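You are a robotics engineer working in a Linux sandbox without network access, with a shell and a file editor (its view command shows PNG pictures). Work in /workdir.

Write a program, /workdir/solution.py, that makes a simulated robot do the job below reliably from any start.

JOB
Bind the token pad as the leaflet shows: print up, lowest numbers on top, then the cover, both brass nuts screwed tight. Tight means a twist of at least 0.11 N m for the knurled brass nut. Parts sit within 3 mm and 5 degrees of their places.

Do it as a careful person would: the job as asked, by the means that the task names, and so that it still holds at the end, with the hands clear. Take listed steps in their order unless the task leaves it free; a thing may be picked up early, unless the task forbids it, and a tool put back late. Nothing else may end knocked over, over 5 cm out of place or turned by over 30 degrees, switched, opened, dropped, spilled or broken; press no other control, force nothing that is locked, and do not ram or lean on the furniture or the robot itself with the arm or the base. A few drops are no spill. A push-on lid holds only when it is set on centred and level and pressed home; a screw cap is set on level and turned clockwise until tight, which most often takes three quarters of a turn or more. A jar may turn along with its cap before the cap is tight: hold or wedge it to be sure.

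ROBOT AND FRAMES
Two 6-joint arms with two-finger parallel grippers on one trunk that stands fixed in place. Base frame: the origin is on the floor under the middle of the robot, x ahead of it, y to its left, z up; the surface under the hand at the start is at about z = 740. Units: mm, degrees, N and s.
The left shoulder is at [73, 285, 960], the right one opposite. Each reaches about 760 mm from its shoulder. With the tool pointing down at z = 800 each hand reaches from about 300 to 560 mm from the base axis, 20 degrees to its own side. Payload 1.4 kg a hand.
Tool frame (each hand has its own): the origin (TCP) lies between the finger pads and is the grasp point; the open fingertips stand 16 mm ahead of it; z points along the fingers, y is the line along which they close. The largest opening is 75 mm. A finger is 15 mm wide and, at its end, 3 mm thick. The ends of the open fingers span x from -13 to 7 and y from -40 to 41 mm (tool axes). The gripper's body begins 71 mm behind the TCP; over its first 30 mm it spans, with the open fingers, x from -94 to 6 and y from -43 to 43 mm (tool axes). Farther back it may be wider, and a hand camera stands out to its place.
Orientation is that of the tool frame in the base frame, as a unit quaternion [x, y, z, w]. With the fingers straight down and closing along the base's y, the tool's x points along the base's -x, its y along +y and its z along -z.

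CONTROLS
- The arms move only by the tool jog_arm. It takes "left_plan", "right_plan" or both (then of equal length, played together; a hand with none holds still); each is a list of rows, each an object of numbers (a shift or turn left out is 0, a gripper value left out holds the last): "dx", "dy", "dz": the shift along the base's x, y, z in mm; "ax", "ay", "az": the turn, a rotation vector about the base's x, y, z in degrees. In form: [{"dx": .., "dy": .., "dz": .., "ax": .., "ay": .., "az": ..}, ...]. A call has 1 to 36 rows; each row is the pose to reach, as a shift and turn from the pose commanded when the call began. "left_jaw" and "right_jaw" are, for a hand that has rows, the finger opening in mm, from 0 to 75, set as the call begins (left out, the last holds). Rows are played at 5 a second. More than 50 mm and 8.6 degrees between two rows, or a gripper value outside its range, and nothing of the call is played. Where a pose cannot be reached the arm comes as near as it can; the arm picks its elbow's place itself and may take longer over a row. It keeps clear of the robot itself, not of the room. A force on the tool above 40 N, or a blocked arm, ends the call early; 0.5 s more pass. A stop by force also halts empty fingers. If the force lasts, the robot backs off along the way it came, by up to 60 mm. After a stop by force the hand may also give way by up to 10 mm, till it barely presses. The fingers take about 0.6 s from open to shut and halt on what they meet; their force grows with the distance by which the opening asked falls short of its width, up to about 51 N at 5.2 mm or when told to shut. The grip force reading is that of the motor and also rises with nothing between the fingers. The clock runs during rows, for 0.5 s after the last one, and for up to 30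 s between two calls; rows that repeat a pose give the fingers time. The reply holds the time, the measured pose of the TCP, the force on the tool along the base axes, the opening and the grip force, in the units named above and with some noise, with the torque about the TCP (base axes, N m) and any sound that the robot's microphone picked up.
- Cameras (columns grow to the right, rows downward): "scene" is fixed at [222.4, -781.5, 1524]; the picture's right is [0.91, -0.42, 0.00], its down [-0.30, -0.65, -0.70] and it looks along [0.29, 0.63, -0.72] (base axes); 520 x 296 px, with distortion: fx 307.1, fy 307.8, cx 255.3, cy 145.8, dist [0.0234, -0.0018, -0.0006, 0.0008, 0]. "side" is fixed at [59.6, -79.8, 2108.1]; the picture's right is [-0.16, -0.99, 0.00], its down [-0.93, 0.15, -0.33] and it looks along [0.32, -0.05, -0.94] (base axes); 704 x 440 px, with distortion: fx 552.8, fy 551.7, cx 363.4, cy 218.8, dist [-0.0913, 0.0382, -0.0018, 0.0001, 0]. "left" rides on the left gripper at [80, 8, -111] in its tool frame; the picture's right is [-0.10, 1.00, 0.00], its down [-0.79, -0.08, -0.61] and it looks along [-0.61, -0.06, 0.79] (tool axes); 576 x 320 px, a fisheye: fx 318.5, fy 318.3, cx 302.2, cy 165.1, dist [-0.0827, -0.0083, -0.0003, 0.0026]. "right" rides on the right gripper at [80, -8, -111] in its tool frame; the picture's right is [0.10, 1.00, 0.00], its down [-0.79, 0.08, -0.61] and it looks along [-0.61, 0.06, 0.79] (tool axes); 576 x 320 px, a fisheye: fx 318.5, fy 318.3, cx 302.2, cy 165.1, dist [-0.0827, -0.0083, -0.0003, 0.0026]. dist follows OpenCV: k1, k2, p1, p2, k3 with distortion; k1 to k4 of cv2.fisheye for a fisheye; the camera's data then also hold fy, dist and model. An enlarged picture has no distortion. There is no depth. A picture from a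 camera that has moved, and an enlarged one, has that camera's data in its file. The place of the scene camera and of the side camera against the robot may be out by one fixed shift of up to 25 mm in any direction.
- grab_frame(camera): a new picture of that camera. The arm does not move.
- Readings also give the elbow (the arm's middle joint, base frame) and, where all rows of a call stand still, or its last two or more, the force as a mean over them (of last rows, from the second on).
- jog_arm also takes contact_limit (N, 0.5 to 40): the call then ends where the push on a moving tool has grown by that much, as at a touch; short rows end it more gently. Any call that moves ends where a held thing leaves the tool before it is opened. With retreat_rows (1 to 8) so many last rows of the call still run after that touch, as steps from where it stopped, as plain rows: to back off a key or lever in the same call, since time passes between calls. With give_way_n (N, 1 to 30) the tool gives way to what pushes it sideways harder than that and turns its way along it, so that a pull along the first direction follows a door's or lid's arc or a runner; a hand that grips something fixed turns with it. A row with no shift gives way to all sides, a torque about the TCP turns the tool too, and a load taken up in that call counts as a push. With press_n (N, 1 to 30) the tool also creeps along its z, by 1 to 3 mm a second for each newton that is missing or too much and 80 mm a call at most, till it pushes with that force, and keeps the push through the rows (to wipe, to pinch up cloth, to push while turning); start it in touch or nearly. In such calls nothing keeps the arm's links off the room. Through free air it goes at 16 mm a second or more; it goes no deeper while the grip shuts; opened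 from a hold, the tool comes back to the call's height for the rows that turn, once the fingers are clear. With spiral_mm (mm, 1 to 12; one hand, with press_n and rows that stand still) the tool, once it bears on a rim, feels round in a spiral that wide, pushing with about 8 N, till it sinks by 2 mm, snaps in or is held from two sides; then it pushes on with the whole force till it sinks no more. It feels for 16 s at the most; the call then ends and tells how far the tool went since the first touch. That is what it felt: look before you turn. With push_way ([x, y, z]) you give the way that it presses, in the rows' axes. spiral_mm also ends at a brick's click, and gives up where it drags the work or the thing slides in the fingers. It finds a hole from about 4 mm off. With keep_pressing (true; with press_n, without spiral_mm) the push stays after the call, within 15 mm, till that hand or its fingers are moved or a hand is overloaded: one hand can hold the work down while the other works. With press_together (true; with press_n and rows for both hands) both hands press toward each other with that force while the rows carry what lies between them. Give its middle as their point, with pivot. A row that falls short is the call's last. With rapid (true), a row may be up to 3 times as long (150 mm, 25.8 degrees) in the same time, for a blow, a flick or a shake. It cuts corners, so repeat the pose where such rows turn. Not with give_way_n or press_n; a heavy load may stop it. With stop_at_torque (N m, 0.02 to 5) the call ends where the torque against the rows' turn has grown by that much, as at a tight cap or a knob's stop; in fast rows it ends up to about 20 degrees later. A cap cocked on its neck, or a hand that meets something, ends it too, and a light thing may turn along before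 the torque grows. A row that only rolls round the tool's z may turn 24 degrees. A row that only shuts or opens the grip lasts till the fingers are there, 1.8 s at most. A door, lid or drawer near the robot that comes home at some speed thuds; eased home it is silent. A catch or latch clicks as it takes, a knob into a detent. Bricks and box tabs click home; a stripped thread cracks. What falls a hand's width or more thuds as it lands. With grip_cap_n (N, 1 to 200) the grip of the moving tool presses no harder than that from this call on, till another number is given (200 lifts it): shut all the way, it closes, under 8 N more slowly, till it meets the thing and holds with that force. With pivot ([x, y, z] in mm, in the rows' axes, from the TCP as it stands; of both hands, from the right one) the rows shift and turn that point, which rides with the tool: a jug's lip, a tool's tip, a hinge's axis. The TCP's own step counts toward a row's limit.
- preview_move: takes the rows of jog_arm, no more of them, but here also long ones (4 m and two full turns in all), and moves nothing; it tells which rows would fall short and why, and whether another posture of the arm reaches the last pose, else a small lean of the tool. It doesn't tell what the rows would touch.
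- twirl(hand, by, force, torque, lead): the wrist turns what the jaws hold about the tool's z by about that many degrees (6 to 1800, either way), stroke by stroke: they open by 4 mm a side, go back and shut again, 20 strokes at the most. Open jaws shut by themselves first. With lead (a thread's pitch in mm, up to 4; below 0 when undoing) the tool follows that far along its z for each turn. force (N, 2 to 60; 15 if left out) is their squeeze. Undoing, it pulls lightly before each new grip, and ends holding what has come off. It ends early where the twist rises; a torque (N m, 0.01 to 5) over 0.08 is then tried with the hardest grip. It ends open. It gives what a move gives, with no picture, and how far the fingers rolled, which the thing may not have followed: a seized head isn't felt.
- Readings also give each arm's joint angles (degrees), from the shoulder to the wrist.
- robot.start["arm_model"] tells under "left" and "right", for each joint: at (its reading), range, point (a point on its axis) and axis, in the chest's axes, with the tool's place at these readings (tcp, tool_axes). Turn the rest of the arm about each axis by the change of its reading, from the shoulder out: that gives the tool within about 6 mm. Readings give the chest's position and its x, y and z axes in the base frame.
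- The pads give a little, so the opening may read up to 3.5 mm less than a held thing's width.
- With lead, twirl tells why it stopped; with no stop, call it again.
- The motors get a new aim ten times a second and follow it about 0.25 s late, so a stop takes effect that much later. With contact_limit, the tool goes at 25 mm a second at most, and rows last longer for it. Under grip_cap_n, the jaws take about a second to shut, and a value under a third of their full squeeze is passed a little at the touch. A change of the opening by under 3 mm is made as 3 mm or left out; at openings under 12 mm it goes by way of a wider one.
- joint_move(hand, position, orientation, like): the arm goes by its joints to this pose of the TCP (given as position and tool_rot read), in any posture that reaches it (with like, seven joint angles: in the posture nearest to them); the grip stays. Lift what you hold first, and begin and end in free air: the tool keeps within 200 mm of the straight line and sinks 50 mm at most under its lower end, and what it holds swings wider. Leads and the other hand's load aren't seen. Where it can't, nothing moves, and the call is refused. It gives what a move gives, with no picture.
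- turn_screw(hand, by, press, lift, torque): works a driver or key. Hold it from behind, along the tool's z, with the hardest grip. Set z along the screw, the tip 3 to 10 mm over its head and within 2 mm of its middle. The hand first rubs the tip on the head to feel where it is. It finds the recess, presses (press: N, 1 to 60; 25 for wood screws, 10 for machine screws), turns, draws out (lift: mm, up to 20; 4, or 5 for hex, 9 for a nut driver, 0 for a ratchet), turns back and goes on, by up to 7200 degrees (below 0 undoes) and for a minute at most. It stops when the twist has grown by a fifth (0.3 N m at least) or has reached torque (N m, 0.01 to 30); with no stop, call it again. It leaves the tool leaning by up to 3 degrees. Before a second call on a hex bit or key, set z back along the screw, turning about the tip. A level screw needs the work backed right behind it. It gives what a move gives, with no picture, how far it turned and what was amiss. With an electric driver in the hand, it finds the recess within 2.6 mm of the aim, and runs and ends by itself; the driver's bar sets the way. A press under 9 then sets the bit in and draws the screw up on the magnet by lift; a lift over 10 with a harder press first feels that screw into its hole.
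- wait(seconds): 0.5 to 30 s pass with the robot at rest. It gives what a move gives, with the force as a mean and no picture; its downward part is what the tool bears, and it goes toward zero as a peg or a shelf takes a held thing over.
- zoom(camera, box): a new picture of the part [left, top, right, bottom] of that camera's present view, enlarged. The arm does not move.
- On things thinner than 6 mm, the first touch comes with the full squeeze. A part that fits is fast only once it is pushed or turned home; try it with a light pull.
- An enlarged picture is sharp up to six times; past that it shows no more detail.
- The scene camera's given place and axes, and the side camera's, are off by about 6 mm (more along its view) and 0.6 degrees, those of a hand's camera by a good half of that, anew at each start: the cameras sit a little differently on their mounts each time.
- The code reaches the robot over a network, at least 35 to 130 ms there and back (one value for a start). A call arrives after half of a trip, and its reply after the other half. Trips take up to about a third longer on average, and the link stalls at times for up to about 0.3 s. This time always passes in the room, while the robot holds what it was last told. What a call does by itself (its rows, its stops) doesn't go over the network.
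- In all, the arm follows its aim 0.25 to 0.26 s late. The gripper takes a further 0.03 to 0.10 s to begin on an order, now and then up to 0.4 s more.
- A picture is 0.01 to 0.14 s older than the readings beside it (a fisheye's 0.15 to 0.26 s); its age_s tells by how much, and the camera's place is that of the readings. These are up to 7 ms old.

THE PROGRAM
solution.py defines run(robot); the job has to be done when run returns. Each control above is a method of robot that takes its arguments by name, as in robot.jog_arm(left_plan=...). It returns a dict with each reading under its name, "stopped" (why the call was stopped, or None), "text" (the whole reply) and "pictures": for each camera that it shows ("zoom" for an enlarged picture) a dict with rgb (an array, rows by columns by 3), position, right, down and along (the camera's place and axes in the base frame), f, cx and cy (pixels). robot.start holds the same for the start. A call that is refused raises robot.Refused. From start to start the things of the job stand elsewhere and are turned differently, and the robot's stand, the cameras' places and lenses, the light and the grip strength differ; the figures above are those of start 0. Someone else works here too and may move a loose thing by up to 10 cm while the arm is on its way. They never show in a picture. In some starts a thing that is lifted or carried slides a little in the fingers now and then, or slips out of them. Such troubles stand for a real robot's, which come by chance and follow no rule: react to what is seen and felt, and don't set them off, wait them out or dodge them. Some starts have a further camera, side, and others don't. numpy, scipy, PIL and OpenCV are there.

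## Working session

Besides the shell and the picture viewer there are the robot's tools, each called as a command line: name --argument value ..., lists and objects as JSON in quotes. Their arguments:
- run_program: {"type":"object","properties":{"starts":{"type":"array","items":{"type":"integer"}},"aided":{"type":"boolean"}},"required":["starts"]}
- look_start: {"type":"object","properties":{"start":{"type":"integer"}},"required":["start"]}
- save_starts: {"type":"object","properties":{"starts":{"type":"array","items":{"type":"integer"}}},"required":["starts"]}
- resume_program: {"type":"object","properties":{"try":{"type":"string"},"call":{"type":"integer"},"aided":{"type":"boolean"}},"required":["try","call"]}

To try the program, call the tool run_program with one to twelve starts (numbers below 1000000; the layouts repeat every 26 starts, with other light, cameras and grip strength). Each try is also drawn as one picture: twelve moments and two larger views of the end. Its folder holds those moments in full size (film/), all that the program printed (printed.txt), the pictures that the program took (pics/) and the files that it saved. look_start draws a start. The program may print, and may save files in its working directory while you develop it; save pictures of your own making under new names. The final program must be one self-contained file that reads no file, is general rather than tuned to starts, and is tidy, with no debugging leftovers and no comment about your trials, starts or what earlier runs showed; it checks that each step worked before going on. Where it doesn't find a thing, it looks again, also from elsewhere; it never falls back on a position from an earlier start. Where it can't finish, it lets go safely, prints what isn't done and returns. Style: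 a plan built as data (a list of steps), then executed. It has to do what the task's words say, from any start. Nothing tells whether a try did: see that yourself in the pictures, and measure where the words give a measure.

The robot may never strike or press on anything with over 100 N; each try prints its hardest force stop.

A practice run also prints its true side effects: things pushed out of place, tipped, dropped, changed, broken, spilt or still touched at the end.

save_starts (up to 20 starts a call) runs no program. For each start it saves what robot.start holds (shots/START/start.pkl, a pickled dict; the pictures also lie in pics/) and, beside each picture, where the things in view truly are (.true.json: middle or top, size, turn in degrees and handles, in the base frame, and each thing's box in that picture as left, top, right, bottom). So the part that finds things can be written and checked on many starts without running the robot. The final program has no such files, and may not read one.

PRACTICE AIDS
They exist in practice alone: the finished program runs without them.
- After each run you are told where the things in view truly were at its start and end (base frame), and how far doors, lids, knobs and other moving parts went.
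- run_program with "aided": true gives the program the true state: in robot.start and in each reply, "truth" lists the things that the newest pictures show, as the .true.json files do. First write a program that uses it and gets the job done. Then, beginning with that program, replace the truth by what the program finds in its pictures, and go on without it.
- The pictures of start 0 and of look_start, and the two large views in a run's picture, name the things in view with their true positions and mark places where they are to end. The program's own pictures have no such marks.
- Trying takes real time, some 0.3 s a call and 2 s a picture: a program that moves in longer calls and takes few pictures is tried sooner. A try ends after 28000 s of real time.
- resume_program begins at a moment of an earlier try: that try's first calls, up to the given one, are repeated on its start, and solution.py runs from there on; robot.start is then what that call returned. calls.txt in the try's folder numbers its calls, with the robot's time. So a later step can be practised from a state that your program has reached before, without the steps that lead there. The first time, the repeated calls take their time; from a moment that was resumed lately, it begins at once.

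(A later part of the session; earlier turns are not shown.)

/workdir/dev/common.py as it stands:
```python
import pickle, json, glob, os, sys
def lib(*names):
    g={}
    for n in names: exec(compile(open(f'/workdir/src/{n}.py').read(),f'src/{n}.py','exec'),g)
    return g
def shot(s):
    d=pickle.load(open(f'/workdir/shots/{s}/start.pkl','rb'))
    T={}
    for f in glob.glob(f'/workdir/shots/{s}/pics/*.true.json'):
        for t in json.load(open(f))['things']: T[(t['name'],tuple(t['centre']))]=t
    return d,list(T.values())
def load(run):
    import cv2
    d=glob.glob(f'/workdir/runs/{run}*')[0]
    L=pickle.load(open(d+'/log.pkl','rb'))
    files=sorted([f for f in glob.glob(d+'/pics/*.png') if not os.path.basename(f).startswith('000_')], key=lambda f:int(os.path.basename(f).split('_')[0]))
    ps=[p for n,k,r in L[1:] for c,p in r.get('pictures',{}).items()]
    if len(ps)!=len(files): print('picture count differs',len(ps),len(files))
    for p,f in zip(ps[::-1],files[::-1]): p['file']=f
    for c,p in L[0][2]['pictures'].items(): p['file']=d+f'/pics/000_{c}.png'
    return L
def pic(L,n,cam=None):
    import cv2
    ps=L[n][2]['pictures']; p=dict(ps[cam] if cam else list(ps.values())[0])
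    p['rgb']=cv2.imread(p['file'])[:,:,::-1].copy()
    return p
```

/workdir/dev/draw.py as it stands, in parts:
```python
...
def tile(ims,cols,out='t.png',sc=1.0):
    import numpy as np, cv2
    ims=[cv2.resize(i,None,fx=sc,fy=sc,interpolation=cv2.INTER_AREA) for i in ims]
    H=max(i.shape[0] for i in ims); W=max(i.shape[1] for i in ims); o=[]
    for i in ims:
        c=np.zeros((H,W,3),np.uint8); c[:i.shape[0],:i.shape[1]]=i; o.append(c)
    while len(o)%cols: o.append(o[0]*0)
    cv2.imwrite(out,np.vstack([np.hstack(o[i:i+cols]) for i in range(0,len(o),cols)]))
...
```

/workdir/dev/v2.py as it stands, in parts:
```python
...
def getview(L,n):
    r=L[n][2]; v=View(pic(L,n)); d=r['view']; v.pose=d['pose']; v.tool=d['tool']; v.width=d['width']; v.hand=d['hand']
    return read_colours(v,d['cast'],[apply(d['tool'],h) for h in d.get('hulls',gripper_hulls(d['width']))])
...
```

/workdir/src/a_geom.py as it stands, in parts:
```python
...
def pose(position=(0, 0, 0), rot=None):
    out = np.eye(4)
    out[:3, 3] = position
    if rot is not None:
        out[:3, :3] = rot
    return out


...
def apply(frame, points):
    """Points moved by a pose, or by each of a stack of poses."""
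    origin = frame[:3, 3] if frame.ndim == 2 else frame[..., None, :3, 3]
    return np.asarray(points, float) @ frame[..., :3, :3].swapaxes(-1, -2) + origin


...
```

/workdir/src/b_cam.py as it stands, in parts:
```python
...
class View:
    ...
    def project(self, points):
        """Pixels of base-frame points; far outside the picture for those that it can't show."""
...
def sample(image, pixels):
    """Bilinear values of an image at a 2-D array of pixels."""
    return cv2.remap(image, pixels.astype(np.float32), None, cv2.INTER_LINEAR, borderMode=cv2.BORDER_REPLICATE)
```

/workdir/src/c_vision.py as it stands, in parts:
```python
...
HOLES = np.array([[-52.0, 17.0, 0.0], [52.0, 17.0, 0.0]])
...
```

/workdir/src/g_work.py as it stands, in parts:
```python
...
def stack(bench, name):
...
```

```bash
cd /workdir && sed -n '/^223 posts/,/^280/p' runs/020_start0/dbg.txt | cut -c1-150; cd dev; python3 - <<'E'
from v2 import *
L=load('020_start0'); ims=[]
for n in (236,243,252,261,270,369,378,507,753,894,980,1166):
    v=getview(L,n); F=v.pose@L[n][2]['fits'][0][1]; im=(255*(v.rgb[:,:,::-1]/255.)**(1/1.5)).astype(np.uint8)
    row=[]
    for h in HOLES:
        a,b=np.meshgrid(np.arange(-6,6,.06),np.arange(-6,6,.06))
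        row.append(sample(im,v.project(apply(F,h+np.stack([a,-b,0*a],-1)))))
    r=np.vstack(row); cv2.putText(r,str(n),(4,20),0,.7,(0,0,0),2); ims.append(r)
tile(ims,6,sc=1)
E
```

```text
223 posts 103.84229717272999 [-0.3  -0.08 -0.29]
224 settle True [-0.15 -0.61  1.42  0.3  -0.51  0.97]
225 settle True [-0.56  0.14 -0.66 -0.27  0.21 -0.38]
226 settle False [ 0.33 -0.08 -1.87  0.62 -0.01 -1.46]
227 settle False [-1.25 -0.46 -0.16 -0.81 -0.35  0.25]
228 settle False [0.05 0.05 0.04 0.5  0.15 0.32]
230 fit right green True [0.75 0.96 0.57 0.7  1.   1.  ] [ 500.2  -179.53  809.32] -77.05 tilt 0.29 []
230 inhand [-0.    0.05 -0.09  0.02 -0.13  0.05]
231 sink 6.0 [ 0.81  0.07 -5.02] [-0.9  0.9  0.6]
232 sink 6.0 [-0.89 -0.33 -6.23] [-1.4 -0.4  0.7]
233 sink 6.0 [ 0.79 -0.42 -1.75] [2.5 0.6 2.1]
234 sink 6.0 [ 0.09  0.6  -0.7 ] [-1.8  0.8  4.7]
236 fit right green True [0.88 0.92 0.57 0.68 0.81 0.88] [ 500.8  -179.63  795.7 ] -77.08 tilt 0.19 []
236 inhand [-0.04 -0.22  0.08  0.13  0.29  0.06]
236 depth 8.9 14.5
240 sink 6.0 [-0.1  0.5 -1.7] [-4.7 -1.9  0.6]
241 sink 5.8 [ 0.3  -0.31 -0.18] [0.3 0.8 5. ]
243 fit right green True [0.92 0.92 0.57 0.68 0.81 0.94] [ 501.18 -179.51  795.75] -77.05 tilt 0.06 []
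243 inhand [ 0.2   0.05 -0.04 -0.1   0.11 -0.06]
243 depth 8.9 14.5
248 sink 6.0 [ 0.69  0.39 -0.37] [-0.3  0.4 -0.2]
249 sink 6.0 [ 0.69  0.19 -1.48] [-2.9 -0.8  0.7]
250 sink 5.8 [ 0.29 -0.1  -0.38] [0.9 0.6 5.3]
252 fit right green True [0.88 0.96 0.57 0.68 0.88 0.94] [ 501.59 -179.4   795.86] -77.04 tilt 0.09 []
252 inhand [ 0.11  0.07  0.09 -0.06  0.01  0.01]
252 depth 8.8 14.5
257 sink 6.0 [ 0.59 -0.01 -0.98] [ 3.4  2.  -0.1]
258 sink 6.0 [-0.01  0.5  -0.38] [1.9 1.7 2.3]
259 sink 6.0 [ 0.3  -0.21 -0.38] [0.8 0.4 4.8]
261 fit right green True [1.   0.92 0.57 0.7  0.88 0.94] [ 500.62 -180.24  795.89] -77.13 tilt 0.07 []
261 inhand [-0.05  0.06 -0.06  0.09 -0.09 -0.01]
261 depth 8.8 14.5
266 sink 6.0 [1.09 0.39 0.24] [-1.   0.3 -0.7]
267 sink 6.0 [ 0.5  -0.73 -2.28] [ 0.  -0.3  1.2]
268 sink 5.8 [ 0.2  0.2 -0.3] [-0.6  0.7  4.1]
270 fit right green True [1.   0.92 0.59 0.66 0.75 0.94] [ 501.29 -179.68  795.77] -77.07 tilt 0.16 []
270 inhand [-0.24 -0.29  0.09 -0.16  0.07 -0.02]
270 depth 8.9 14.5
275 sink 6.0 [ 0.39  0.09 -1.28] [ 2.1  0.6 -0.2]
276 sink 6.0 [ 1.39  0.29 -0.47] [ 0.3 -0.8  2. ]
277 sink 5.7 [ 0.2  -0.21 -0.19] [0.3 0.7 3. ]
279 fit right green True [0.96 0.92 0.59 0.68 0.81 0.94] [ 501.42 -179.85  795.93] -77.06 tilt 0.15 []
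279 inhand [ 0.1   0.1   0.14  0.21 -0.05  0.09]
279 depth 8.7 14.5
283 sink 6.0 [ 0.1  -0.21 -1.48] [1.2 0.8 1.2]
284 sink 6.0 [ 0.1  0.3 -0.5] [-0.2  0.1  4.1]
285 sink 5.8 [ 0.3 -0.1 -0.2] [-2.9 -0.3  6.6]
287 fit right green True [0.96 0.92 0.57 0.68 0.81 1.  ] [ 501.3  -180.15  795.8 ] -77.09 tilt 0.08 []
287 inhand [-0.11  0.01  0.06 -0.2   0.05  0.05]
287 depth 8.8 14.5
293 sink 6.0 [ 1.    0.09 -0.49] [ 1.3  0.9 -0.8]
294 sink 6.0 [-0.11  0.49 -2.36] [0.4 0.3 1.3]
295 sink 6.0 [ 0.2 -0.1 -0.4] [ 0.9 -0.5  3.7]
297 fit right green True [0.92 0.96 0.57 0.68 0.81 1.  ] [ 501.21 -179.61  796.  ] -77.04 tilt 0.07 []
297 inhand [ 0.07  0.   -0.09  0.07  0.09 -0.12]
297 depth 8.7 14.5
302 sink 6.0 [ 0.39  0.2  -0.38] [ 1.8  0.6 -0.7]
303 sink 6.0 [ 0.2  -0.51 -1.08] [2.  1.5 2. ]
304 sink 6.0 [ 0.2  0.1 -0.4] [1.4 1.2 4.4]
306 fit right green True [1.   1.   0.61 0.7  0.81 1.  ] [ 500.78 -180.57  795.83] -77.11 tilt 0.08 []
306 inhand [-0.05 -0.01 -0.26  0.17 -0.04  0.02]
306 depth 8.8 14.5
311 sink 6.0 [ 0.7  -0.01 -0.57] [ 0.5 -0.8 -0.2]
312 sink 6.0 [ 1.19  0.69 -2.67] [ 0.1 -0.4  1.7]
313 sink 5.8 [ 0.1 -0.  -0.2] [1.5 1.4 4.1]
315 fit right green True [0.92 0.96 0.59 0.68 0.94 0.94] [ 502.12 -179.75  795.8 ] -77.09 tilt 0.15 []
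315 inhand [ 0.17 -0.11  0.07 -0.01  0.08 -0.07]
315 depth 8.8 14.5
319 sink 6.0 [-0.11 -0.01 -1.18] [-1.6 -1.8 -0.6]
320 sink 5.9 [ 0.79  0.2  -0.18] [1.6 0.9 3.5]
321 sink 5.8 [ 0.39 -0.3  -0.28] [0.  0.3 6.1]
323 fit right green True [1.   0.96 0.57 0.7  0.81 0.94] [ 501.69 -179.91  795.63] -77.09 tilt 0.23 []
323 inhand [-0.42  0.15 -0.   -0.09 -0.01 -0.01]
323 depth 9.0 14.5
328 sink 6.0 [ 0.79  0.29 -1.36] [1.1 0.1 0.3]
329 sink 5.9 [ 0.1  0.4 -0.4] [ 0.1 -0.8  3.2]
330 sink 5.5 [ 0.19 -0.2  -0.18] [0.8 0.1 5.8]
332 fit right green True [1.   0.92 0.57 0.7  0.75 1.  ] [ 501.88 -180.09  795.64] -77.06 tilt 0.2 []
332 inhand [ 0.2   0.05  0.01 -0.03 -0.01  0.03]
332 depth 8.9 14.5
337 sink 6.0 [ 0.29  0.09 -1.96] [ 0.1 -0.4  0.1]
338 sink 5.7 [ 0.2 -0.  -0.2] [ 0.7 -0.3  1.4]
339 sink 5.5 [ 0.4 -0.  -0.4] [-1.2  0.4  4.3]
341 fit right green True [1.   0.96 0.57 0.68 0.88 0.94] [ 501.66 -180.07  795.73] -77.05 tilt 0.19 []
341 inhand [ 0.05 -0.12  0.21  0.15 -0.02  0.01]
341 depth 8.9 14.5
346 sink 6.0 [ 0.29  0.39 -1.37] [ 6.3  1.2 -0.8]
347 sink 6.0 [ 0.3  -0.31 -1.5 ] [1.2 0.6 3.3]
348 sink 5.9 [ 0.09  0.2  -0.28] [1.4 0.3 5.5]
350 fit right green True [1.   0.96 0.59 0.7  0.75 1.  ] [ 501.87 -180.    795.7 ] -77.04 tilt 0.22 []
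350 inhand [ 0.03 -0.02 -0.06 -0.21 -0.01  0.01]
350 depth 8.9 14.5
358 fit right green True [1.   1.   0.59 0.7  1.   1.  ] [ 419.98 -198.12  869.65] -77.58 tilt 0.72 []
358 inhand [-0.15 -0.04 -0.32  0.    0.09 -0.07]
359 round [ 506.24 -126.55  795.  ] tilt 0.0 score 0.86 found 1.0 err 0.08
360 round [ 529.63 -227.64  795.  ] tilt 0.0 score 0.86 found 1.0 err 0.124
360 posts 103.75901240103074 [ 1.65 -1.01 -0.45]
361 settle True [-0.29 -0.08  1.02 -0.23 -0.07  0.74]
363 fit right green True [0.96 0.88 0.52 0.73 1.   1.  ] [ 501.72 -180.79  809.91] -76.94 tilt 0.29 []
363 inhand [ 0.12  0.43  0.02  0.12 -0.06  0.01]
364 sink 6.0 [ 1.   -0.03 -5.5 ] [-1.1 -0.2 -0.1]
365 sink 6.0 [-0.99 -0.03 -6.  ] [ 0.   0.5 -0.5]
366 sink 6.0 [ 0.8  -0.12 -2.9 ] [1.4 0.5 2.8]
367 sink 5.6 [ 0.09 -0.01 -0.28] [0.5 0.8 3.7]
369 fit right green True [0.92 0.96 0.55 0.7  0.81 0.94] [ 502.5  -181.02  795.62] -76.94 tilt 0.59 []
369 inhand [ 0.   -0.17  0.37 -0.02 -0.16  0.09]
369 depth 8.7 14.5
374 sink 6.0 [ 1.2  -0.21 -0.17] [ 0.  -0.3 -1. ]
375 sink 6.0 [-0.11 -0.01 -2.28] [0.7 0.  2. ]
376 sink 6.0 [ 0.09  0.1  -0.38] [-0.4  0.8  4.5]
378 fit right green True [1.   0.96 0.55 0.73 0.81 0.94] [ 502.85 -180.9   795.54] -76.95 tilt 0.51 []
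378 inhand [-0.01  0.06 -0.26  0.08 -0.01 -0.1 ]
378 depth 8.8 14.5
382 sink 6.0 [ 0.4  -0.32 -1.78] [0.4 1.  2.3]
383 sink 6.0 [ 0.1  0.2 -0.3] [1.2 0.9 3.9]
384 sink 5.7 [-0.11  0.3  -0.2 ] [0.5 0.3 6. ]
386 fit right green True [1.   0.96 0.55 0.73 0.75 0.94] [ 503.23 -180.36  795.36] -76.91 tilt 0.37 []
386 inhand [ 0.07  0.07  0.14 -0.11  0.19  0.04]
386 depth 9.0 14.5
392 sink 6.0 [ 0.4  0.1 -0.5] [ 0.3 -0.7  0.8]
393 sink 6.0 [ 0.39  0.18 -2.27] [0.8 1.3 2.2]
394 sink 5.9 [ 0.2 -0.2 -0.3] [ 0.1 -0.8  4.2]
396 fit right green True [1.   0.92 0.59 0.66 0.81 1.  ] [ 502.62 -181.32  795.53] -76.97 tilt 0.29 []
396 inhand [-0.11 -0.29 -0.14 -0.02 -0.1  -0.06]
396 depth 8.9 14.5
401 sink 6.0 [ 0.4  -0.11 -0.59] [1.1 0.8 0.4]
402 sink 6.0 [ 0.19 -0.21 -1.48] [-3.6 -0.9  1.1]
403 sink 5.9 [-0.    0.7  -0.31] [-1.5 -0.2  3.9]
405 fit right green True [1.   0.92 0.57 0.7  0.75 0.94] [ 502.35 -181.31  795.49] -76.98 tilt 0.23 []
405 inhand [ 0.28 -0.02 -0.02  0.05  0.11 -0.01]
405 depth 9.0 14.5
410 sink 6.0 [ 0.4   0.4  -0.29] [0.5 0.4 0.8]
411 sink 6.0 [ 0.19 -0.01 -0.78] [2.1 0.6 3. ]
412 sink 6.0 [ 0.1   0.09 -0.39] [-2.9 -0.9  4. ]
414 fit right green True [0.96 0.92 0.57 0.7  0.88 0.94] [ 502.14 -181.25  795.6 ] -76.93 tilt 0.44 []
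414 inhand [-0.21  0.23 -0.12  0.04  0.02  0.14]
414 depth 8.8 14.5
418 sink 6.0 [ 0.2   0.19 -1.8 ] [1.1 0.8 1.1]
419 sink 6.0 [ 0.1  0.1 -0.4] [1.5 0.7 3.8]
420 sink 5.6 [ 0.09 -0.   -0.18] [-0.9 -1.2  6. ]
422 fit right green True [0.96 0.92 0.57 0.66 0.81 0.94] [ 503.3  -181.33  795.3 ] -76.93 tilt 0.47 []
422 inhand [-0.04 -0.05 -0.02 -0.13 -0.   -0.01]
422 depth 9.1 14.5
427 sink 6.0 [ 0.4  -0.31 -0.9 ] [-3.1  0.   0.6]
428 sink 6.0 [ 0.09  0.1  -0.29] [-0.4  0.5  3.5]
429 sink 5.7 [-0.01  0.3  -0.28] [-0.7  0.8  5.6]
431 fit right green True [1.   0.96 0.55 0.68 0.88 0.94] [ 502.92 -181.08  795.45] -76.94 tilt 0.49 []
431 inhand [ 0.06  0.03  0.06  0.11  0.03 -0.09]
431 depth 8.9 14.5
436 sink 6.0 [ 0.4  -0.41 -1.38] [-0.6  0.4  1.3]
437 sink 5.8 [ 0.19 -0.1  -0.28] [1.1 1.  3.6]
438 sink 5.5 [ 0.4  0.2 -0.2] [1.2 1.4 6. ]
440 fit right green True [1.   0.96 0.57 0.7  0.88 0.94] [ 503.39 -181.58  795.45] -76.96 tilt 0.51 []
440 inhand [ 0.08 -0.07  0.18 -0.13  0.09 -0.03]
440 depth 8.9 14.5
445 sink 6.0 [-0.01  0.19 -1.48] [-0.9 -0.8 -0.2]
446 sink 6.0 [ 0.2 -0.1 -0.3] [-1.8  0.   2.2]
447 sink 5.8 [ 0.1  0.3 -0.2] [-0.5 -0.3  4.8]
449 fit right green True [1.   0.96 0.55 0.73 0.88 1.  ] [ 503.37 -181.52  795.49] -76.94 tilt 0.52 []
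449 inhand [-0.18  0.34 -0.15  0.17 -0.02  0.02]
449 depth 8.9 14.5
455 sink 6.0 [ 0.5   0.09 -0.29] [-2.8 -0.2 -1.3]
456 sink 6.0 [ 0.2   0.18 -2.39] [-0.8 -0.4  0.3]
457 sink 6.0 [ 0.29 -0.2  -0.28] [ 1.3 -0.4  3.1]
459 fit right green True [1.   0.92 0.61 0.68 0.75 1.  ] [ 502.34 -181.32  795.88] -76.93 tilt 0.25 []
459 inhand [-0.02 -0.52  0.02 -0.12 -0.04  0.01]
459 depth 8.5 14.5
464 sink 6.0 [ 0.39 -0.11 -1.57] [ 1.1 -0.1 -0.7]
465 sink 6.0 [ 0.6   0.59 -1.71] [0.8 0.4 0. ]
466 sink 5.9 [ 0.2  -0.01 -0.29] [1.7 1.1 4.3]
468 fit right green True [1.   0.92 0.59 0.68 0.75 1.  ] [ 502.27 -182.26  795.73] -76.97 tilt 0.26 []
468 inhand [ 0.4  -0.16  0.16  0.1   0.08  0.05]
468 depth 8.7 14.5
473 sink 6.0 [ 0.79  0.59 -0.57] [ 0.5  0.6 -0.6]
474 sink 6.0 [ 0.59  0.59 -1.99] [2.3 0.7 1.6]
475 sink 6.0 [ 0.2  -0.41 -0.38] [1.3 1.5 4.6]
477 fit right green True [1.   0.96 0.52 0.68 0.81 1.  ] [ 503.63 -181.8   795.61] -76.94 tilt 0.55 []
477 inhand [-0.11  0.59 -0.13  0.2  -0.09 -0.06]
477 depth 8.7 14.5
482 sink 6.0 [ 0.59  0.09 -0.47] [ 1.4  0.6 -0.4]
483 sink 6.0 [ 0.4   0.19 -2.58] [-0.4  0.1  0.9]
484 sink 6.0 [ 0.09  0.3  -0.28] [-0.3 -0.1  3.6]
486 fit right green True [1.   1.   0.59 0.68 0.75 1.  ] [ 502.16 -181.9   795.82] -76.98 tilt 0.2 []
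486 inhand [-0.09 -0.36  0.21 -0.42  0.13 -0.04]
486 depth 8.6 14.5
493 fit right green True [1.   1.   0.52 0.7  1.   1.  ] [ 422.41 -198.77  868.62] -76.96 tilt 0.77 []
493 inhand [-0.58  0.1  -0.39  0.   -0.01  0.09]
494 round [ 506.47 -127.89  795.  ] tilt 0.0 score 0.87 found 1.0 err 0.069
495 round [ 530.05 -228.77  795.  ] tilt 0.0 score 0.85 found 1.0 err 0.103
495 posts 103.6015118951625 [ 0.42 -1.09 -0.74]
496 settle True [ 0.09 -0.11  2.09  0.02 -0.13  2.17]
497 settle False [ 0.79 -0.32  0.49  0.72 -0.34  0.57]
498 settle True [ 0.4   0.5  -0.05  0.61  0.55 -0.21]
499 settle False [ 0.16 -0.62 -0.04  0.08 -0.64 -0.2 ]
501 fit right green True [1.   0.92 0.59 0.7  1.   1.  ] [ 502.15 -182.88  809.09] -76.87 tilt 0.05 []
501 inhand [ 0.44 -0.04  0.39  0.19 -0.04  0.02]
502 sink 6.0 [-0.2   0.27 -4.88] [1.  0.6 0.1]
503 sink 6.0 [-0.3   0.17 -5.6 ] [1.8 1.3 1.1]
504 sink 6.0 [ 0.3   0.39 -2.4 ] [0.3 1.4 2.3]
505 sink 6.0 [ 0.09  0.3  -0.48] [2.2 1.2 5.5]
507 fit right green True [1.   0.92 0.57 0.7  0.81 0.94] [ 502.38 -182.2   795.52] -76.86 tilt 0.26 []
507 inhand [ 0.07  0.08 -0.3  -0.06 -0.08  0.01]
507 depth 8.6 14.5
512 sink 6.0 [-0.11  1.4  -1.49] [0.4 0.9 0.2]
513 sink 6.0 [ 0.4  -0.61 -1.3 ] [1.2 1.3 2.4]
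514 sink 5.9 [ 0.3 -0.2 -0.4] [-0.7 -0.4  4.8]
516 fit right green True [1.   0.92 0.52 0.68 0.81 1.  ] [ 502.73 -182.4   795.57] -76.88 tilt 0.3 []
516 inhand [-0.31  0.03  0.27  0.19 -0.03 -0.03]
516 depth 8.5 14.5
522 sink 6.0 [ 0.39  0.3  -0.28] [ 0.8  0.2 -0.3]
523 sink 6.0 [ 0.89  0.28 -2.06] [ 0.1 -0.1  0.8]
524 sink 6.0 [ 0.29  0.5  -1.  ] [ 0.1 -0.3  2.9]
526 fit right green True [1.   0.96 0.55 0.68 0.81 1.  ] [ 502.41 -182.12  795.73] -76.82 tilt 0.27 []
526 inhand [ 0.43 -0.02 -0.14 -0.12  0.06  0.07]
526 depth 8.4 14.5
530 sink 6.0 [ 0.19  0.5  -1.08] [ 1.5 -0.6  1.1]
531 sink 6.0 [ 0.2 -0.1 -0.3] [1.  0.  2.9]
532 sink 6.0 [ 0.09 -0.2  -0.38] [-0.3  1.6  5.6]
534 fit right green True [1.   0.96 0.52 0.68 0.88 0.94] [ 501.96 -183.01  795.7 ] -76.91 tilt 0.17 []
534 inhand [-0.27  0.23  0.17  0.06  0.   -0.09]
534 depth 8.4 14.5
539 sink 6.0 [ 0.39  0.69 -1.89] [-5.3 -3.3  1.5]
540 sink 6.0 [-0.01 -0.11 -0.78] [0.6 0.8 3. ]
541 sink 6.0 [ 0.2 -0.1 -0.3] [ 0.4 -0.4  5.8]
543 fit right green True [1.   0.96 0.57 0.66 0.81 1.  ] [ 502.88 -182.54  795.77] -76.88 tilt 0.47 []
543 inhand [ 0.48 -0.32  0.15 -0.01  0.02  0.03]
543 depth 8.3 14.5
549 sink 6.0 [ 0.39 -0.3   0.02] [ 0.5  0.1 -0.4]
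550 sink 6.0 [ 0.9   0.48 -2.68] [1.3 0.2 0.6]
551 sink 6.0 [ 0.19  0.1  -0.38] [1.8 1.4 4.6]
553 fit right green True [1.   0.96 0.59 0.7  0.75 0.94] [ 502.66 -182.64  795.92] -76.86 tilt 0.21 []
553 inhand [-0.32 -0.04 -0.24 -0.1   0.02  0.01]
553 depth 8.2 14.5
557 sink 6.0 [ 0.59  0.4  -0.68] [-0.7 -0.1 -1.2]
558 sink 6.0 [ 0.19  0.29 -1.37] [2.  0.6 3.3]
559 sink 6.0 [ 0.2 -0.1 -0.5] [0.8 0.3 5.6]
561 fit right green True [1.   0.96 0.57 0.66 0.81 0.94] [ 502.9  -183.04  795.64] -76.93 tilt 0.2 []
561 inhand [ 0.01  0.04 -0.08 -0.01  0.   -0.07]
561 depth 8.5 14.5
566 sink 6.0 [ 0.1  -0.01 -1.9 ] [-2.2 -0.8 -0.6]
567 sink 6.0 [ 0.79 -0.01 -0.37] [ 0.4 -0.6  0.9]
568 sink 6.0 [ 0.2  0.1 -0.4] [1.7 1.  5.1]
570 fit right green True [1.   0.96 0.55 0.7  0.81 1.  ] [ 502.82 -182.58  795.54] -76.86 tilt 0.26 []
570 inhand [-0.07  0.04  0.22  0.1   0.19  0.07]
570 depth 8.6 14.5
575 sink 6.0 [ 0.7  -0.11 -0.89] [ 2.  -0.2  0.2]
576 sink 6.0 [ 0.2   0.   -0.19] [1.3 0.4 2.8]
577 sink 6.0 [ 0.1 -0.1 -0.5] [1.2 1.8 4.5]
579 fit right green True [1.   0.96 0.57 0.68 0.88 1.  ] [ 502.72 -183.19  795.57] -76.94 tilt 0.41 []
579 inhand [ 0.13  0.07  0.02  0.14 -0.05 -0.07]
579 depth 8.5 14.5
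584 sink 6.0 [ 0.59  0.39 -1.38] [-0.4  0.1  0. ]
585 sink 6.0 [ 0.59 -0.01 -0.77] [1.7 1.6 3. ]
586 sink 6.0 [-0.   0.3 -0.3] [-0.8  0.1  4.3]
588 fit right green True [1.   0.96 0.59 0.7  0.81 0.94] [ 503.49 -182.44  795.37] -76.88 tilt 0.36 []
588 inhand [-0.15 -0.01 -0.3  -0.13 -0.06  0.05]
588 depth 8.7 14.5
594 sink 6.0 [ 1.19  0.5  -0.07] [ 1.2  0.  -0.6]
595 sink 6.0 [-0.3  -0.13 -4.07] [-0.1 -1.3  0.5]
596 sink 6.0 [ 0.09  0.3  -0.4 ] [1.5 0.2 4.4]
598 fit right green True [1.   0.96 0.57 0.68 0.81 1.  ] [ 502.3  -182.62  795.7 ] -76.86 tilt 0.26 []
598 inhand [ 0.08  0.    0.04 -0.02  0.08  0.02]
598 depth 8.4 14.5
602 sink 6.0 [-0.1  -0.21 -1.2 ] [-3.1 -0.9 -0.6]
603 sink 6.0 [ 0.3   0.39 -0.28] [-1.3 -0.6  2.2]
604 sink 6.0 [ 0.5  -0.3  -0.09] [0.8 0.1 4.7]
606 fit right green True [1.   0.92 0.55 0.68 0.75 1.  ] [ 502.46 -183.62  795.52] -76.95 tilt 0.33 []
606 inhand [-0.23 -0.09 -0.09  0.08  0.02 -0.09]
606 depth 8.6 14.5
610 sink 6.0 [ 0.    0.1  -1.51] [-0.9 -0.2  1.2]
611 sink 6.0 [ 0.1  0.2 -0.3] [-0.1 -0.6  3.7]
612 sink 5.9 [-0.   -0.01 -0.49] [-0.1  0.1  5.9]
614 fit right green True [1.   0.96 0.55 0.68 0.75 1.  ] [ 503.73 -182.76  795.19] -76.88 tilt 0.44 []
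614 inhand [0.17 0.13 0.18 0.04 0.08 0.07]
614 depth 8.9 14.5
620 sink 6.0 [0.59 0.2  0.03] [ 0.5 -0.8  0. ]
621 sink 6.0 [ 0.   -0.41 -0.9 ] [ 0.2 -0.8  2.9]
622 sink 6.0 [ 0.09  0.2  -0.38] [2.  0.8 5.1]
624 fit right green True [1.   0.92 0.57 0.66 0.81 0.94] [ 502.63 -183.05  795.41] -76.87 tilt 0.45 []
< truncated lines 280-662 >
...] [ 508.7  -179.69  790.35] -76.63 tilt 5.69 []
1146 inhand [-0.39  0.03  0.76  0.08 -3.93 -0.05]
1146 depth 8.7 14.5
1151 fit right pink True [1.   1.   0.7  0.64 1.   1.  ] [ 440.1  -240.35  829.08] -77.08 tilt 0.74 []
1151 inhand [ 0.18 -0.02 -0.15  0.01 -0.09 -0.08]
1152 round [ 512.68 -126.65  795.  ] tilt 0.0 score 0.77 found 1.0 err 0.105
1153 round [ 536.74 -227.49  795.  ] tilt 0.0 score 0.8 found 1.0 err 0.041
1153 posts 103.6694920740724 [ 0.29 -0.29 -0.49]
1154 settle True [ 0.81 -0.39  2.6   0.38 -0.49  2.59]
1155 settle True [-0.65 -0.59 -0.63 -0.78 -0.62 -0.76]
1156 settle True [0.59 0.54 0.44 0.74 0.58 0.4 ]
1157 settle False [ 0.45  0.35 -0.06  0.72  0.42 -0.1 ]
1158 settle False [-0.35 -0.36 -0.85 -0.08 -0.29 -0.89]
1160 fit right pink True [1.   1.   0.7  0.59 1.   1.  ] [ 508.13 -181.39  808.18] -76.33 tilt 0.17 []
1160 inhand [-0.1  -0.12  0.32 -0.    0.05  0.01]
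1161 sink 6.0 [-0.8   0.18 -4.9 ] [-0.7  0.1  0.6]
1162 sink 6.0 [ 1.1  -0.12 -4.8 ] [-0.8  1.4  0.1]
1163 sink 6.0 [ 0.2   0.09 -2.3 ] [ 1.7 -0.5  4.1]
1164 sink 6.0 [-0.01 -0.   -0.28] [-0.4  0.6  4.9]
1166 fit right pink True [1.   1.   0.68 0.68 1.   1.  ] [ 508.97 -180.9   795.9 ] -76.29 tilt 0.26 []
1166 inhand [-0.16  0.3   0.   -0.04 -0.19  0.13]
1166 depth 8.5 14.5
1171 sink 6.0 [ 0.1   0.69 -2.  ] [ 0.4 -0.3  0.1]
1172 sink 6.0 [ 0.2   0.09 -1.5 ] [2.  0.  3.4]
1173 sink 6.0 [ 0.28 -0.51 -0.27] [1.7 0.5 5.2]
1175 fit right pink True [1.   1.   0.7  0.66 1.   1.  ] [ 509.34 -180.72  795.39] -76.28 tilt 0.21 []
1175 inhand [-0.   -0.13 -0.26  0.02 -0.11  0.01]
1175 depth 9.0 14.5
1181 sink 6.0 [ 0.39  0.19 -1.68] [ 1.  -0.2 -0.6]
1182 sink 6.0 [ 0.19  0.2  -1.39] [1.3 0.1 0.2]
1183 sink 5.8 [ 0.19  0.1  -0.29] [1.5 0.4 4.2]
1185 fit right pink True [1.   1.   0.68 0.66 1.   1.  ] [ 508.63 -180.44  796.02] -76.25 tilt 0.07 []
1185 inhand [ 0.29  0.22  0.35  0.01 -0.01 -0.06]
1185 depth 8.5 14.5
1189 sink 6.0 [ 0.1  -0.11 -1.6 ] [2.3 1.  0.2]
1190 sink 6.0 [ 0.09 -0.   -0.29] [0.1 0.7 2.5]
1191 sink 5.9 [ 0.1  0.7 -0.3] [ 1.  -0.3  5.6]
1193 fit right pink True [1.   1.   0.68 0.64 1.   1.  ] [ 508.75 -180.64  795.78] -76.28 tilt 0.03 []
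1193 inhand [-0.13 -0.14  0.2   0.03 -0.09 -0.04]
1193 depth 8.7 14.5
1198 sink 6.0 [-0.11  0.9  -1.09] [-1.5 -0.9 -0.3]
1199 sink 6.0 [ 0.8  -0.41 -1.1 ] [-0.1  0.5  2.6]
1200 sink 6.0 [ 0.09  0.2  -0.19] [ 0.6 -0.3  4.7]
1202 fit right pink True [1.   1.   0.68 0.66 1.   0.88] [ 509.49 -179.91  795.73] -76.23 tilt 0.15 []
1202 inhand [ 0.01  0.12 -0.27 -0.04  0.01  0.05]
1202 depth 8.7 14.5
1208 sink 6.0 [ 0.39  0.8  -1.29] [ 0.3  0.  -0.2]
1209 sink 6.0 [-0.12 -0.01 -2.87] [0.3 0.2 0.7]
1210 sink 6.0 [ 0.3 -0.6 -0.4] [1.4 0.2 3.4]
1212 fit right pink True [1.   1.   0.68 0.64 1.   1.  ] [ 508.68 -180.63  795.79] -76.31 tilt 0.19 []
1212 inhand [ 0.08 -0.14 -0.04  0.04  0.02 -0.07]
1212 depth 8.6 14.5
1216 sink 6.0 [ 0.58 -0.01 -1.78] [-0.8 -0.6 -0.6]
1217 sink 6.0 [ 0.8   0.09 -1.4 ] [0.6 0.5 1.8]
1218 sink 5.8 [-0.   0.5 -0.3] [-1.1 -0.8  3.9]
1220 fit right pink True [1.   1.   0.7  0.61 1.   0.94] [ 509.78 -180.06  795.38] -76.22 tilt 0.41 []
1220 inhand [-0.   -0.22 -0.07  0.03 -0.19  0.09]
1220 depth 9.0 14.5
1225 sink 6.0 [ 0.29 -0.31 -2.19] [1.1 0.2 0. ]
1226 sink 6.0 [ 0.2 -0.1 -0.4] [1.7 0.1 2.4]
1227 sink 5.6 [ 0.2  -0.11  0.01] [ 1.  -0.8  4.1]
1229 fit right pink True [1.   1.   0.68 0.64 1.   1.  ] [ 509.14 -180.33  795.65] -76.26 tilt 0.17 []
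1229 inhand [ 0.14  0.25  0.08 -0.07  0.   -0.04]
1229 depth 8.8 14.5
1234 sink 6.0 [ 0.29 -0.21 -0.89] [ 0.5  0.4 -0.4]
1235 sink 6.0 [ 0.89  0.2  -0.89] [0.6 0.3 2.2]
1236 sink 5.8 [ 0.1  0.2 -0.3] [1.4 0.2 4. ]
1238 fit right pink True [1.   1.   0.7  0.59 1.   1.  ] [ 509.71 -180.32  795.68] -76.27 tilt 0.33 []
1238 inhand [-0.02 -0.45  0.22 -0.    0.   -0.  ]
1238 depth 8.7 14.5
1243 sink 6.0 [ 0.5  -0.11 -0.2 ] [-1.3 -0.1  0.1]
1244 sink 6.0 [ 1.18  0.19 -1.78] [2.  0.  2.5]
1245 sink 6.0 [-0.    0.1  -0.29] [ 0.9 -0.1  5.1]
1247 fit right pink True [1.   1.   0.68 0.64 1.   0.94] [ 510.6  -179.85  795.45] -76.24 tilt 0.58 []
1247 inhand [-0.26  0.46 -0.32  0.16 -0.06  0.03]
1247 depth 8.9 14.5
1252 sink 6.0 [ 0.49 -0.3  -0.39] [-0.4  1.   0.7]
1253 sink 6.0 [ 0.29  0.1  -1.19] [0.7 0.8 1.8]
1254 sink 5.7 [ 0.2  0.1 -0.3] [3.4 0.4 5.2]
1256 fit right pink True [1.   1.   0.73 0.61 1.   1.  ] [ 509.36 -179.64  795.69] -76.22 tilt 0.43 []
1256 inhand [-0.33 -0.46  0.32 -0.06  0.05  0.02]
1256 depth 8.6 14.5
1261 sink 6.0 [ 0.5 -0.  -0.3] [ 1.2  1.  -0.5]
1262 sink 6.0 [-0.01  0.09 -1.49] [0.3 0.9 2. ]
1263 sink 6.0 [ 0.1   0.21 -0.29] [ 0.  -1.1  4.6]
1265 fit right pink True [1.   1.   0.7  0.66 1.   1.  ] [ 509.57 -179.75  795.67] -76.21 tilt 0.42 []
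1265 inhand [ 0.01  0.45 -0.13 -0.01  0.02  0.1 ]
1265 depth 8.7 14.5
1269 sink 6.0 [ 0.99  0.39 -1.59] [0.4 0.2 1. ]
1270 sink 6.0 [ 0.1  -0.2  -0.49] [-3.9 -0.9  4.1]
1271 sink 5.5 [ 0.19  0.19 -0.29] [0.6 0.2 6.7]
1273 fit right pink True [1.   1.   0.68 0.64 1.   1.  ] [ 510.54 -179.25  795.48] -76.21 tilt 0.68 []
1273 inhand [ 0.24  0.07  0.35  0.08 -0.15 -0.08]
1273 depth 8.8 14.5
1279 sink 6.0 [ 0.29  1.   -0.09] [ 3.2  0.7 -0.9]
1280 sink 6.0 [ 0.39 -0.61 -2.19] [0.5 0.6 2.1]
1281 sink 6.0 [ 0.39 -0.2   0.01] [6.6 1.1 4.7]
1283 fit right pink True [1.   1.   0.7  0.64 1.   1.  ] [ 510.26 -180.    795.74] -76.26 tilt 0.57 []
1283 inhand [ 0.09 -0.3  -0.2  -0.04 -0.1  -0.05]
1283 depth 8.6 14.5
1291 fit right pink True [1.   1.   0.7  0.64 1.   1.  ] [ 441.08 -241.44  830.26] -76.73 tilt 0.86 []
1291 inhand [-0.03 -0.08  0.13 -0.05  0.07 -0.05]
1292 round [ 514.75 -124.58  795.  ] tilt 0.0 score 0.79 found 1.0 err 0.064
1293 round [ 539.5  -225.36  795.  ] tilt 0.0 score 0.8 found 1.0 err 0.072
1293 posts 103.77312001525597 [ 2.3   2.14 -0.34]
1294 settle True [-0.47 -0.45  1.54 -0.21 -0.38  1.59]
1295 settle False [ 0.63 -0.25  1.43  0.89 -0.18  1.48]
1296 settle False [-0.05 -0.55  0.68  0.2  -0.49  0.77]
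1298 fit right pink True [1.   1.   0.73 0.66 1.   1.  ] [ 511.01 -179.71  806.81] -75.98 tilt 3.86 []
1298 inhand [ 0.08  0.01 -2.95 -0.12  3.89  0.06]
Trouble: the pink doesn't go onto the posts
1304 fit right pink True [1.   0.96 0.73 0.66 1.   1.  ] [ 400.64 -209.79  823.24] 99.82 tilt 0.66 []
1304 inhand [ 0.38  0.13 -0.2  -0.04 -0.14  0.06]
1306 lowered [ 0.69  0.69 -0.32  0.32 -0.08  0.16] [-0.3  0.3  1. ]
1311 fit right pink True [1. 1. 1. 1. 1. 1.] [ 400.69 -210.38  749.51] 100.14 tilt 0.06 [0.96 0.56]
1311 cal right pink False [-85.51 258.61   0.55   0.99   1.33 111.86] 181913.9
1311 cal right pink True [ 0.    0.   -0.49  0.05 -0.02 -0.  ] 0.4
1314 fit right yellow True [0.25 1.   0.84 1.   0.69 0.5 ] [ 510.99 -179.64  773.78] -76.32 tilt 0.31 [0.93 0.61]
1314 cal right yellow False [ 5.24  1.72  0.78 -0.19 -0.25  0.27] 16.9
1317 fit right pink True [1.   0.5  1.   0.93 1.   1.  ] [ 400.73 -209.93  749.67] 100.2 tilt 0.44 [0.96 0.56]
1317 cal right pink False [-0.04  0.58 -0.33 -0.03  0.44  0.05] 1.2
1317 move pink True right 6 grip [0. 0. 8.] 180 0 to [ 510.94 -179.58  783.  ] -76
1320 fit right pink True [1. 1. 1. 1. 1. 1.] [ 401.4  -209.9   749.81] 100.13 tilt 0.06 [0.97 0.61]
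1320 cal right pink False [ 0.64  0.3  -0.19 -0.02  0.05 -0.02] 0.4
1323 fit right pink True [1.   0.96 1.   1.   1.   1.  ] [ 401.04 -209.75  749.71] 100.17 tilt 0.08 [0.97 0.58]
1323 cal right pink False [ 0.09  0.34 -0.29 -0.07  0.03  0.02] 0.2
1324 at grasp [ 0.5  -0.33  0.78  0.29 -0.07  0.12] [-0.9  0.1  1.5]
1325 shut [-0.68 -0.72 -1.11  0.06 -0.17  0.27] 53.5 19.7
1329 fit right pink True [1.   0.96 0.59 0.66 1.   1.  ] [ 398.02 -209.33  826.51] 100.4 tilt 0.66 []
1329 inhand [ 0.24  0.6  -0.03  0.03 -0.02  0.3 ]
1333 fit right pink True [1.   0.92 0.55 0.68 1.   1.  ] [ 421.07 -198.1   825.58] -76.17 tilt 0.71 []
1333 inhand [ 0.37  0.29 -0.17  0.27 -0.19 -0.07]
1334 round [ 514.51 -125.29  795.  ] tilt 0.0 score 0.78 found 1.0 err 0.053
1335 round [ 539.48 -225.75  795.  ] tilt 0.0 score 0.75 found 1.0 err 0.1
1335 posts 103.51271612969462 [-0.1  0.5 -0.7]
1336 settle True [-0.1  -0.99  1.42 -0.03 -0.97  0.96]
1337 settle True [ 0.66 -0.13 -0.75  0.73 -0.11 -0.77]
1338 settle False [-0.69 -0.41 -1.04 -0.34 -0.32 -1.05]
1339 settle False [-0.51 -0.4  -0.93 -0.16 -0.32 -1.16]
1340 settle False [-1.   -0.19  0.32 -0.65 -0.11  0.14]
1341 settle False [-0.09  0.3   0.05  0.26  0.39  0.04]
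1343 fit right pink True [0.79 0.96 0.55 0.68 1.   1.  ] [ 510.98 -178.94  809.42] -75.81 tilt 0.15 []
1343 inhand [0.08 0.1  0.51 0.36 0.05 0.02]
1344 sink 6.0 [ 1.    0.07 -4.7 ] [2.2 1.2 0.1]
1345 sink 6.0 [ 0.3  -0.21 -0.98] [ 0.7 -0.4  3.1]
1346 sink 6.0 [ 0.2  -0.2  -0.39] [-1.3  0.3  5.3]
1348 fit right pink True [0.67 0.88 0.57 0.68 1.   1.  ] [ 512.2  -179.46  803.36] -75.86 tilt 0.54 []
1348 inhand [ 0.21 -0.35  0.03  0.01 -0.46 -0.05]
1348 depth 0.4 14.5
1353 fit right pink True [1.   0.96 0.55 0.68 1.   1.  ] [ 432.83 -197.23  850.2 ] -76.2 tilt 0.43 []
1353 inhand [-0.3   0.27 -0.46 -0.27  0.02 -0.01]
1354 round [ 514.79 -125.55  795.  ] tilt 0.0 score 0.71 found 0.96 err 0.045
1355 round [ 539.39 -226.12  795.  ] tilt 0.0 score 0.73 found 1.0 err 0.065
1355 posts 103.53899286707613 [ 0.03 -0.33 -0.76]
1356 settle True [-0.24  0.09  1.13 -0.29  0.08  1.17]
1358 fit right pink True [1.   0.96 0.55 0.68 1.   1.  ] [ 510.67 -179.34  809.97] -76.25 tilt 0.23 []
1358 inhand [ 0.01  0.07  0.04  0.01 -0.1   0.04]
1359 sink 6.0 [ 0.51  0.07 -7.53] [0.3 1.5 0.2]
1360 sink 6.0 [-0.5  -0.13 -4.78] [ 0.2 -0.4  0. ]
1361 sink 6.0 [ 0.9   0.07 -5.68] [-0.4  0.5  0. ]
1362 sink 2.5 [-1.3  -0.21 -2.6 ] [-1.8 -1.1 -0.6]
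1364 fit right pink True [1.   0.92 0.55 0.68 0.81 0.44] [ 510.27 -179.6   789.68] -76.21 tilt 0.17 []
1364 inhand [ 0.05 -0.01  0.3  -0.17  0.04  0.03]
1364 depth 14.4 14.5
1365 lowered [ 0.31  0.19  1.1  -0.08 -0.04  0.  ] [-0.4  0.2 -0.5]
1366 sink 2.5 [ 0.4 -0.  -0.9] [-0.4  0.7  1.8]
1371 fit right pink True [1.   1.   1.   1.   0.62 0.38] [ 510.96 -179.72  783.54] -76.19 tilt 0.18 [0.96 0.61]
1371 cal right pink False [ 110.3    30.3     0.53    0.1    -0.19 -176.34] 319653.4
1371 cal right pink True [ 0.    0.    0.54 -0.17  0.07 -0.  ] 0.5
1371 stacked [ 0.68 -0.1   0.5  -0.16  0.07  0.02]
1372 CHECKPOINT pink 1372
1375 fit right cover True [0.62 1.   0.95 1.   1.   1.  ] [ 608.21 -180.09  756.69] -84.53 tilt 0.22 [0.96 1.  ]
1375 move cover False right 122 grip [-14.96  -1.26   9.92] 166 38 to [ 400. -210.  743.] -80
1378 fit right cover True [0.   1.   1.   0.95 0.81 1.  ] [ 608.11 -180.73  756.35] -84.57 tilt 0.32 [0.92 1.  ]
1381 fit right cover True [1. 1. 1. 1. 1. 1.] [ 607.81 -180.12  756.51] -84.57 tilt 0.29 [0.96 1.  ]
1382 at grasp [ 1.89 -0.69  4.56  0.28 -0.57 -0.09] [ 3.9 -0.3  1.5]
1384 shut [ 0.3  -0.19 -0.46  0.05 -0.35  0.06] 53.2 19.7
1388 fit right cover True [0.96 1.   0.59 0.7  1.   1.  ] [ 604.24 -172.    827.03] -97.8 tilt 0.53 []
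1388 inhand [-8.56 -3.32 -0.06  0.16  0.1  -3.31]
1391 fit right cover True [0.96 1.   0.66 0.73 1.   1.  ] [ 400.42 -209.49  823.83] -80.1 tilt 0.37 []
1391 inhand [ 0.08 -0.45  0.13  0.05  0.11 -0.02]
1393 lowered [-0.15 -0.   -0.13  0.18 -0.1   0.11] [ 0.3 -0.3  1.9]
1398 fit right cover True [0.   1.   0.98 1.   1.   1.  ] [ 399.72 -210.68  742.88] -80.05 tilt 0.36 [0.92 1.  ]
1398 move cover True right 10 grip [ 0.   0.  12.5] 180 0 to [ 510.95 -179.7   786.  ] -76
1401 fit right cover True [1. 1. 1. 1. 1. 1.] [ 400.78 -211.61  742.7 ] -80.23 tilt 0.54 [0.93 1.  ]
1404 fit right cover True [1. 1. 1. 1. 1. 1.] [ 400.54 -211.15  742.73] -80.18 tilt 0.38 [0.95 1.  ]
1405 at grasp [ 2.02  0.95  1.51  0.06 -0.51  0.07] [ 0.8 -0.2  3.6]
1406 shut [-0.65  0.65  1.03  0.03  0.13 -0.09] 53.1 19.5
1408 STOPPED stopped in row 6 (right hand): the held thing left the tool; the commanded pose is now the measured one
Trouble: the cover slipped from the right hand
1412 fit right pink True [0.17 0.21 0.82 1.   0.56 0.75] [ 510.86 -179.46  783.38] -76.21 tilt 0.16 [0.88 0.47]
1412 cal right pink False [-0.08  0.24  0.38 -0.02 -0.16 -0.02] 0.4
1415 fit right cover True [0.62 1.   0.95 1.   1.   1.  ] [ 400.43 -211.75  742.87] -80.37 tilt 0.17 [0.94 1.  ]
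1415 move cover True right 10 grip [ 0.   0.  12.5] 180 0 to [ 510.84 -179.46  786.  ] -76
1418 fit right cover True [1. 1. 1. 1. 1. 1.] [ 400.7  -212.07  742.69] -80.44 tilt 0.44 [0.94 1.  ]
1421 fit right cover True [1. 1. 1. 1. 1. 1.] [ 400.6  -211.74  742.68] -80.46 tilt 0.33 [0.95 1.  ]
1422 at grasp [ 0.59 -0.06  1.43  0.16 -0.07  0.19] [0.  0.1 1.9]
1423 shut [-1.2  -0.46  1.28  0.06  0.33  0.03] 53.1 19.1
1428 fit right cover True [1.   1.   0.59 0.77 0.88 0.88] [ 397.98 -212.37  818.83] -80.49 tilt 0.25 []
1428 inhand [-0.33 -0.98  0.17 -0.19  0.03 -0.03]
1431 fit right cover True [1.   1.   0.61 0.77 0.88 1.  ] [ 432.43 -198.53  842.46] -76.58 tilt 0.78 []
1431 inhand [ 0.19  0.06  0.17  0.12 -0.01  0.01]
1432 round [ 515.36 -125.32  795.  ] tilt 0.0 score 0.87 found 1.0 err 0.106
1433 round [ 539.9  -225.98  795.  ] tilt 0.0 score 0.86 found 1.0 err 0.118
1433 posts 103.6057304963908 [ 0.53  0.14 -0.65]
1434 settle True [ 0.24 -0.28  0.16  0.75 -0.16  0.44]
1435 settle True [ 0.37  0.06  0.4  -0.14 -0.06  0.63]
1437 fit right cover True [1.   1.   0.64 0.77 0.94 0.94] [ 511.26 -179.01  802.1 ] -76.56 tilt 0.1 []
1437 inhand [-0.25 -0.16 -0.27  0.05  0.04  0.02]
1438 sink 6.0 [-0.09 -0.44 -6.81] [-0.7 -0.9  0.2]
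1439 sink 6.0 [ 0.29 -0.12 -4.57] [-1.2 -0.5  1.5]
1440 sink 5.5 [ 0.3   0.29 -2.  ] [-0.5  0.3  1.7]
1441 sink 3.5 [-0.11 -0.01 -1.27] [0.6 0.6 3. ]
1442 sink 2.5 [-0.   0.1 -0.3] [0.9 0.1 4.2]
1444 fit right cover True [1.   1.   0.59 0.75 0.69 0.38] [ 511.67 -178.91  787.36] -76.47 tilt 1.11 []
1444 inhand [-0.17  0.02  0.02 -0.17  1.22 -0.07]
1444 depth 9.0 12.0
1448 sink 4.4 [ 0.79  0.29 -0.37] [-0.7 -0.3 -0.1]
1449 sink 4.1 [ 0.2   0.09 -1.2 ] [-1.8 -0.3  2. ]
1450 sink 2.9 [ 0.1 -0.  -0.1] [-0.9 -0.5  3.5]
1451 sink 2.8 [-0.   0.1 -0.2] [-1.2 -0.6  4.4]
1452 sink 2.6 [ 0.1  0.1 -0.1] [-0.1  1.2  5.9]
1454 fit right cover True [1.   1.   0.59 0.77 0.44 0.38] [ 512.17 -179.2   787.11] -76.46 tilt 1.12 []
1454 inhand [ 0.18 -0.02  0.18  0.08 -0.01  0.01]
1454 depth 9.2 12.0
1459 sink 4.5 [ 0.1   0.5  -0.88] [0.3 0.5 0.2]
1460 sink 3.6 [ 0.2  -0.21 -0.68] [0.3 0.5 1.4]
1461 sink 2.9 [ 0.19  0.3  -1.4 ] [-3.1 -0.9  2.3]
1462 sink 2.5 [0.2  0.4  0.21] [4.7 2.6 2.7]
1463 sink 2.5 [ 0.   -0.4  -0.41] [0.1 0.5 3.9]
1464 sink 2.5 [-0.    0.1  -0.18] [1.1 1.  5.7]
1466 fit right cover True [1.   1.   0.59 0.77 0.69 0.12] [ 511.96 -179.21  785.66] -76.44 tilt 0.2 []
1466 inhand [ 0.07  0.28 -0.15 -0.05 -1.29  0.02]
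1466 depth 11.6 12.0
1466 lowered [ 0.01  0.05 -0.34 -0.19  0.06 -0.  ] [1.1 0.8 4.9]
1471 fit right cover True [1.   1.   1.   1.   0.56 0.25] [ 511.38 -178.91  786.65] -76.32 tilt 0.29 [0.95 1.  ]
1471 cal right cover True [ 0.   -0.    0.65 -0.29 -0.   -0.  ] 0.8
1471 stacked [-0.59  0.32  0.61 -0.27 -0.    0.12]
1472 CHECKPOINT cover 1472
real 2322 calls 1472
```

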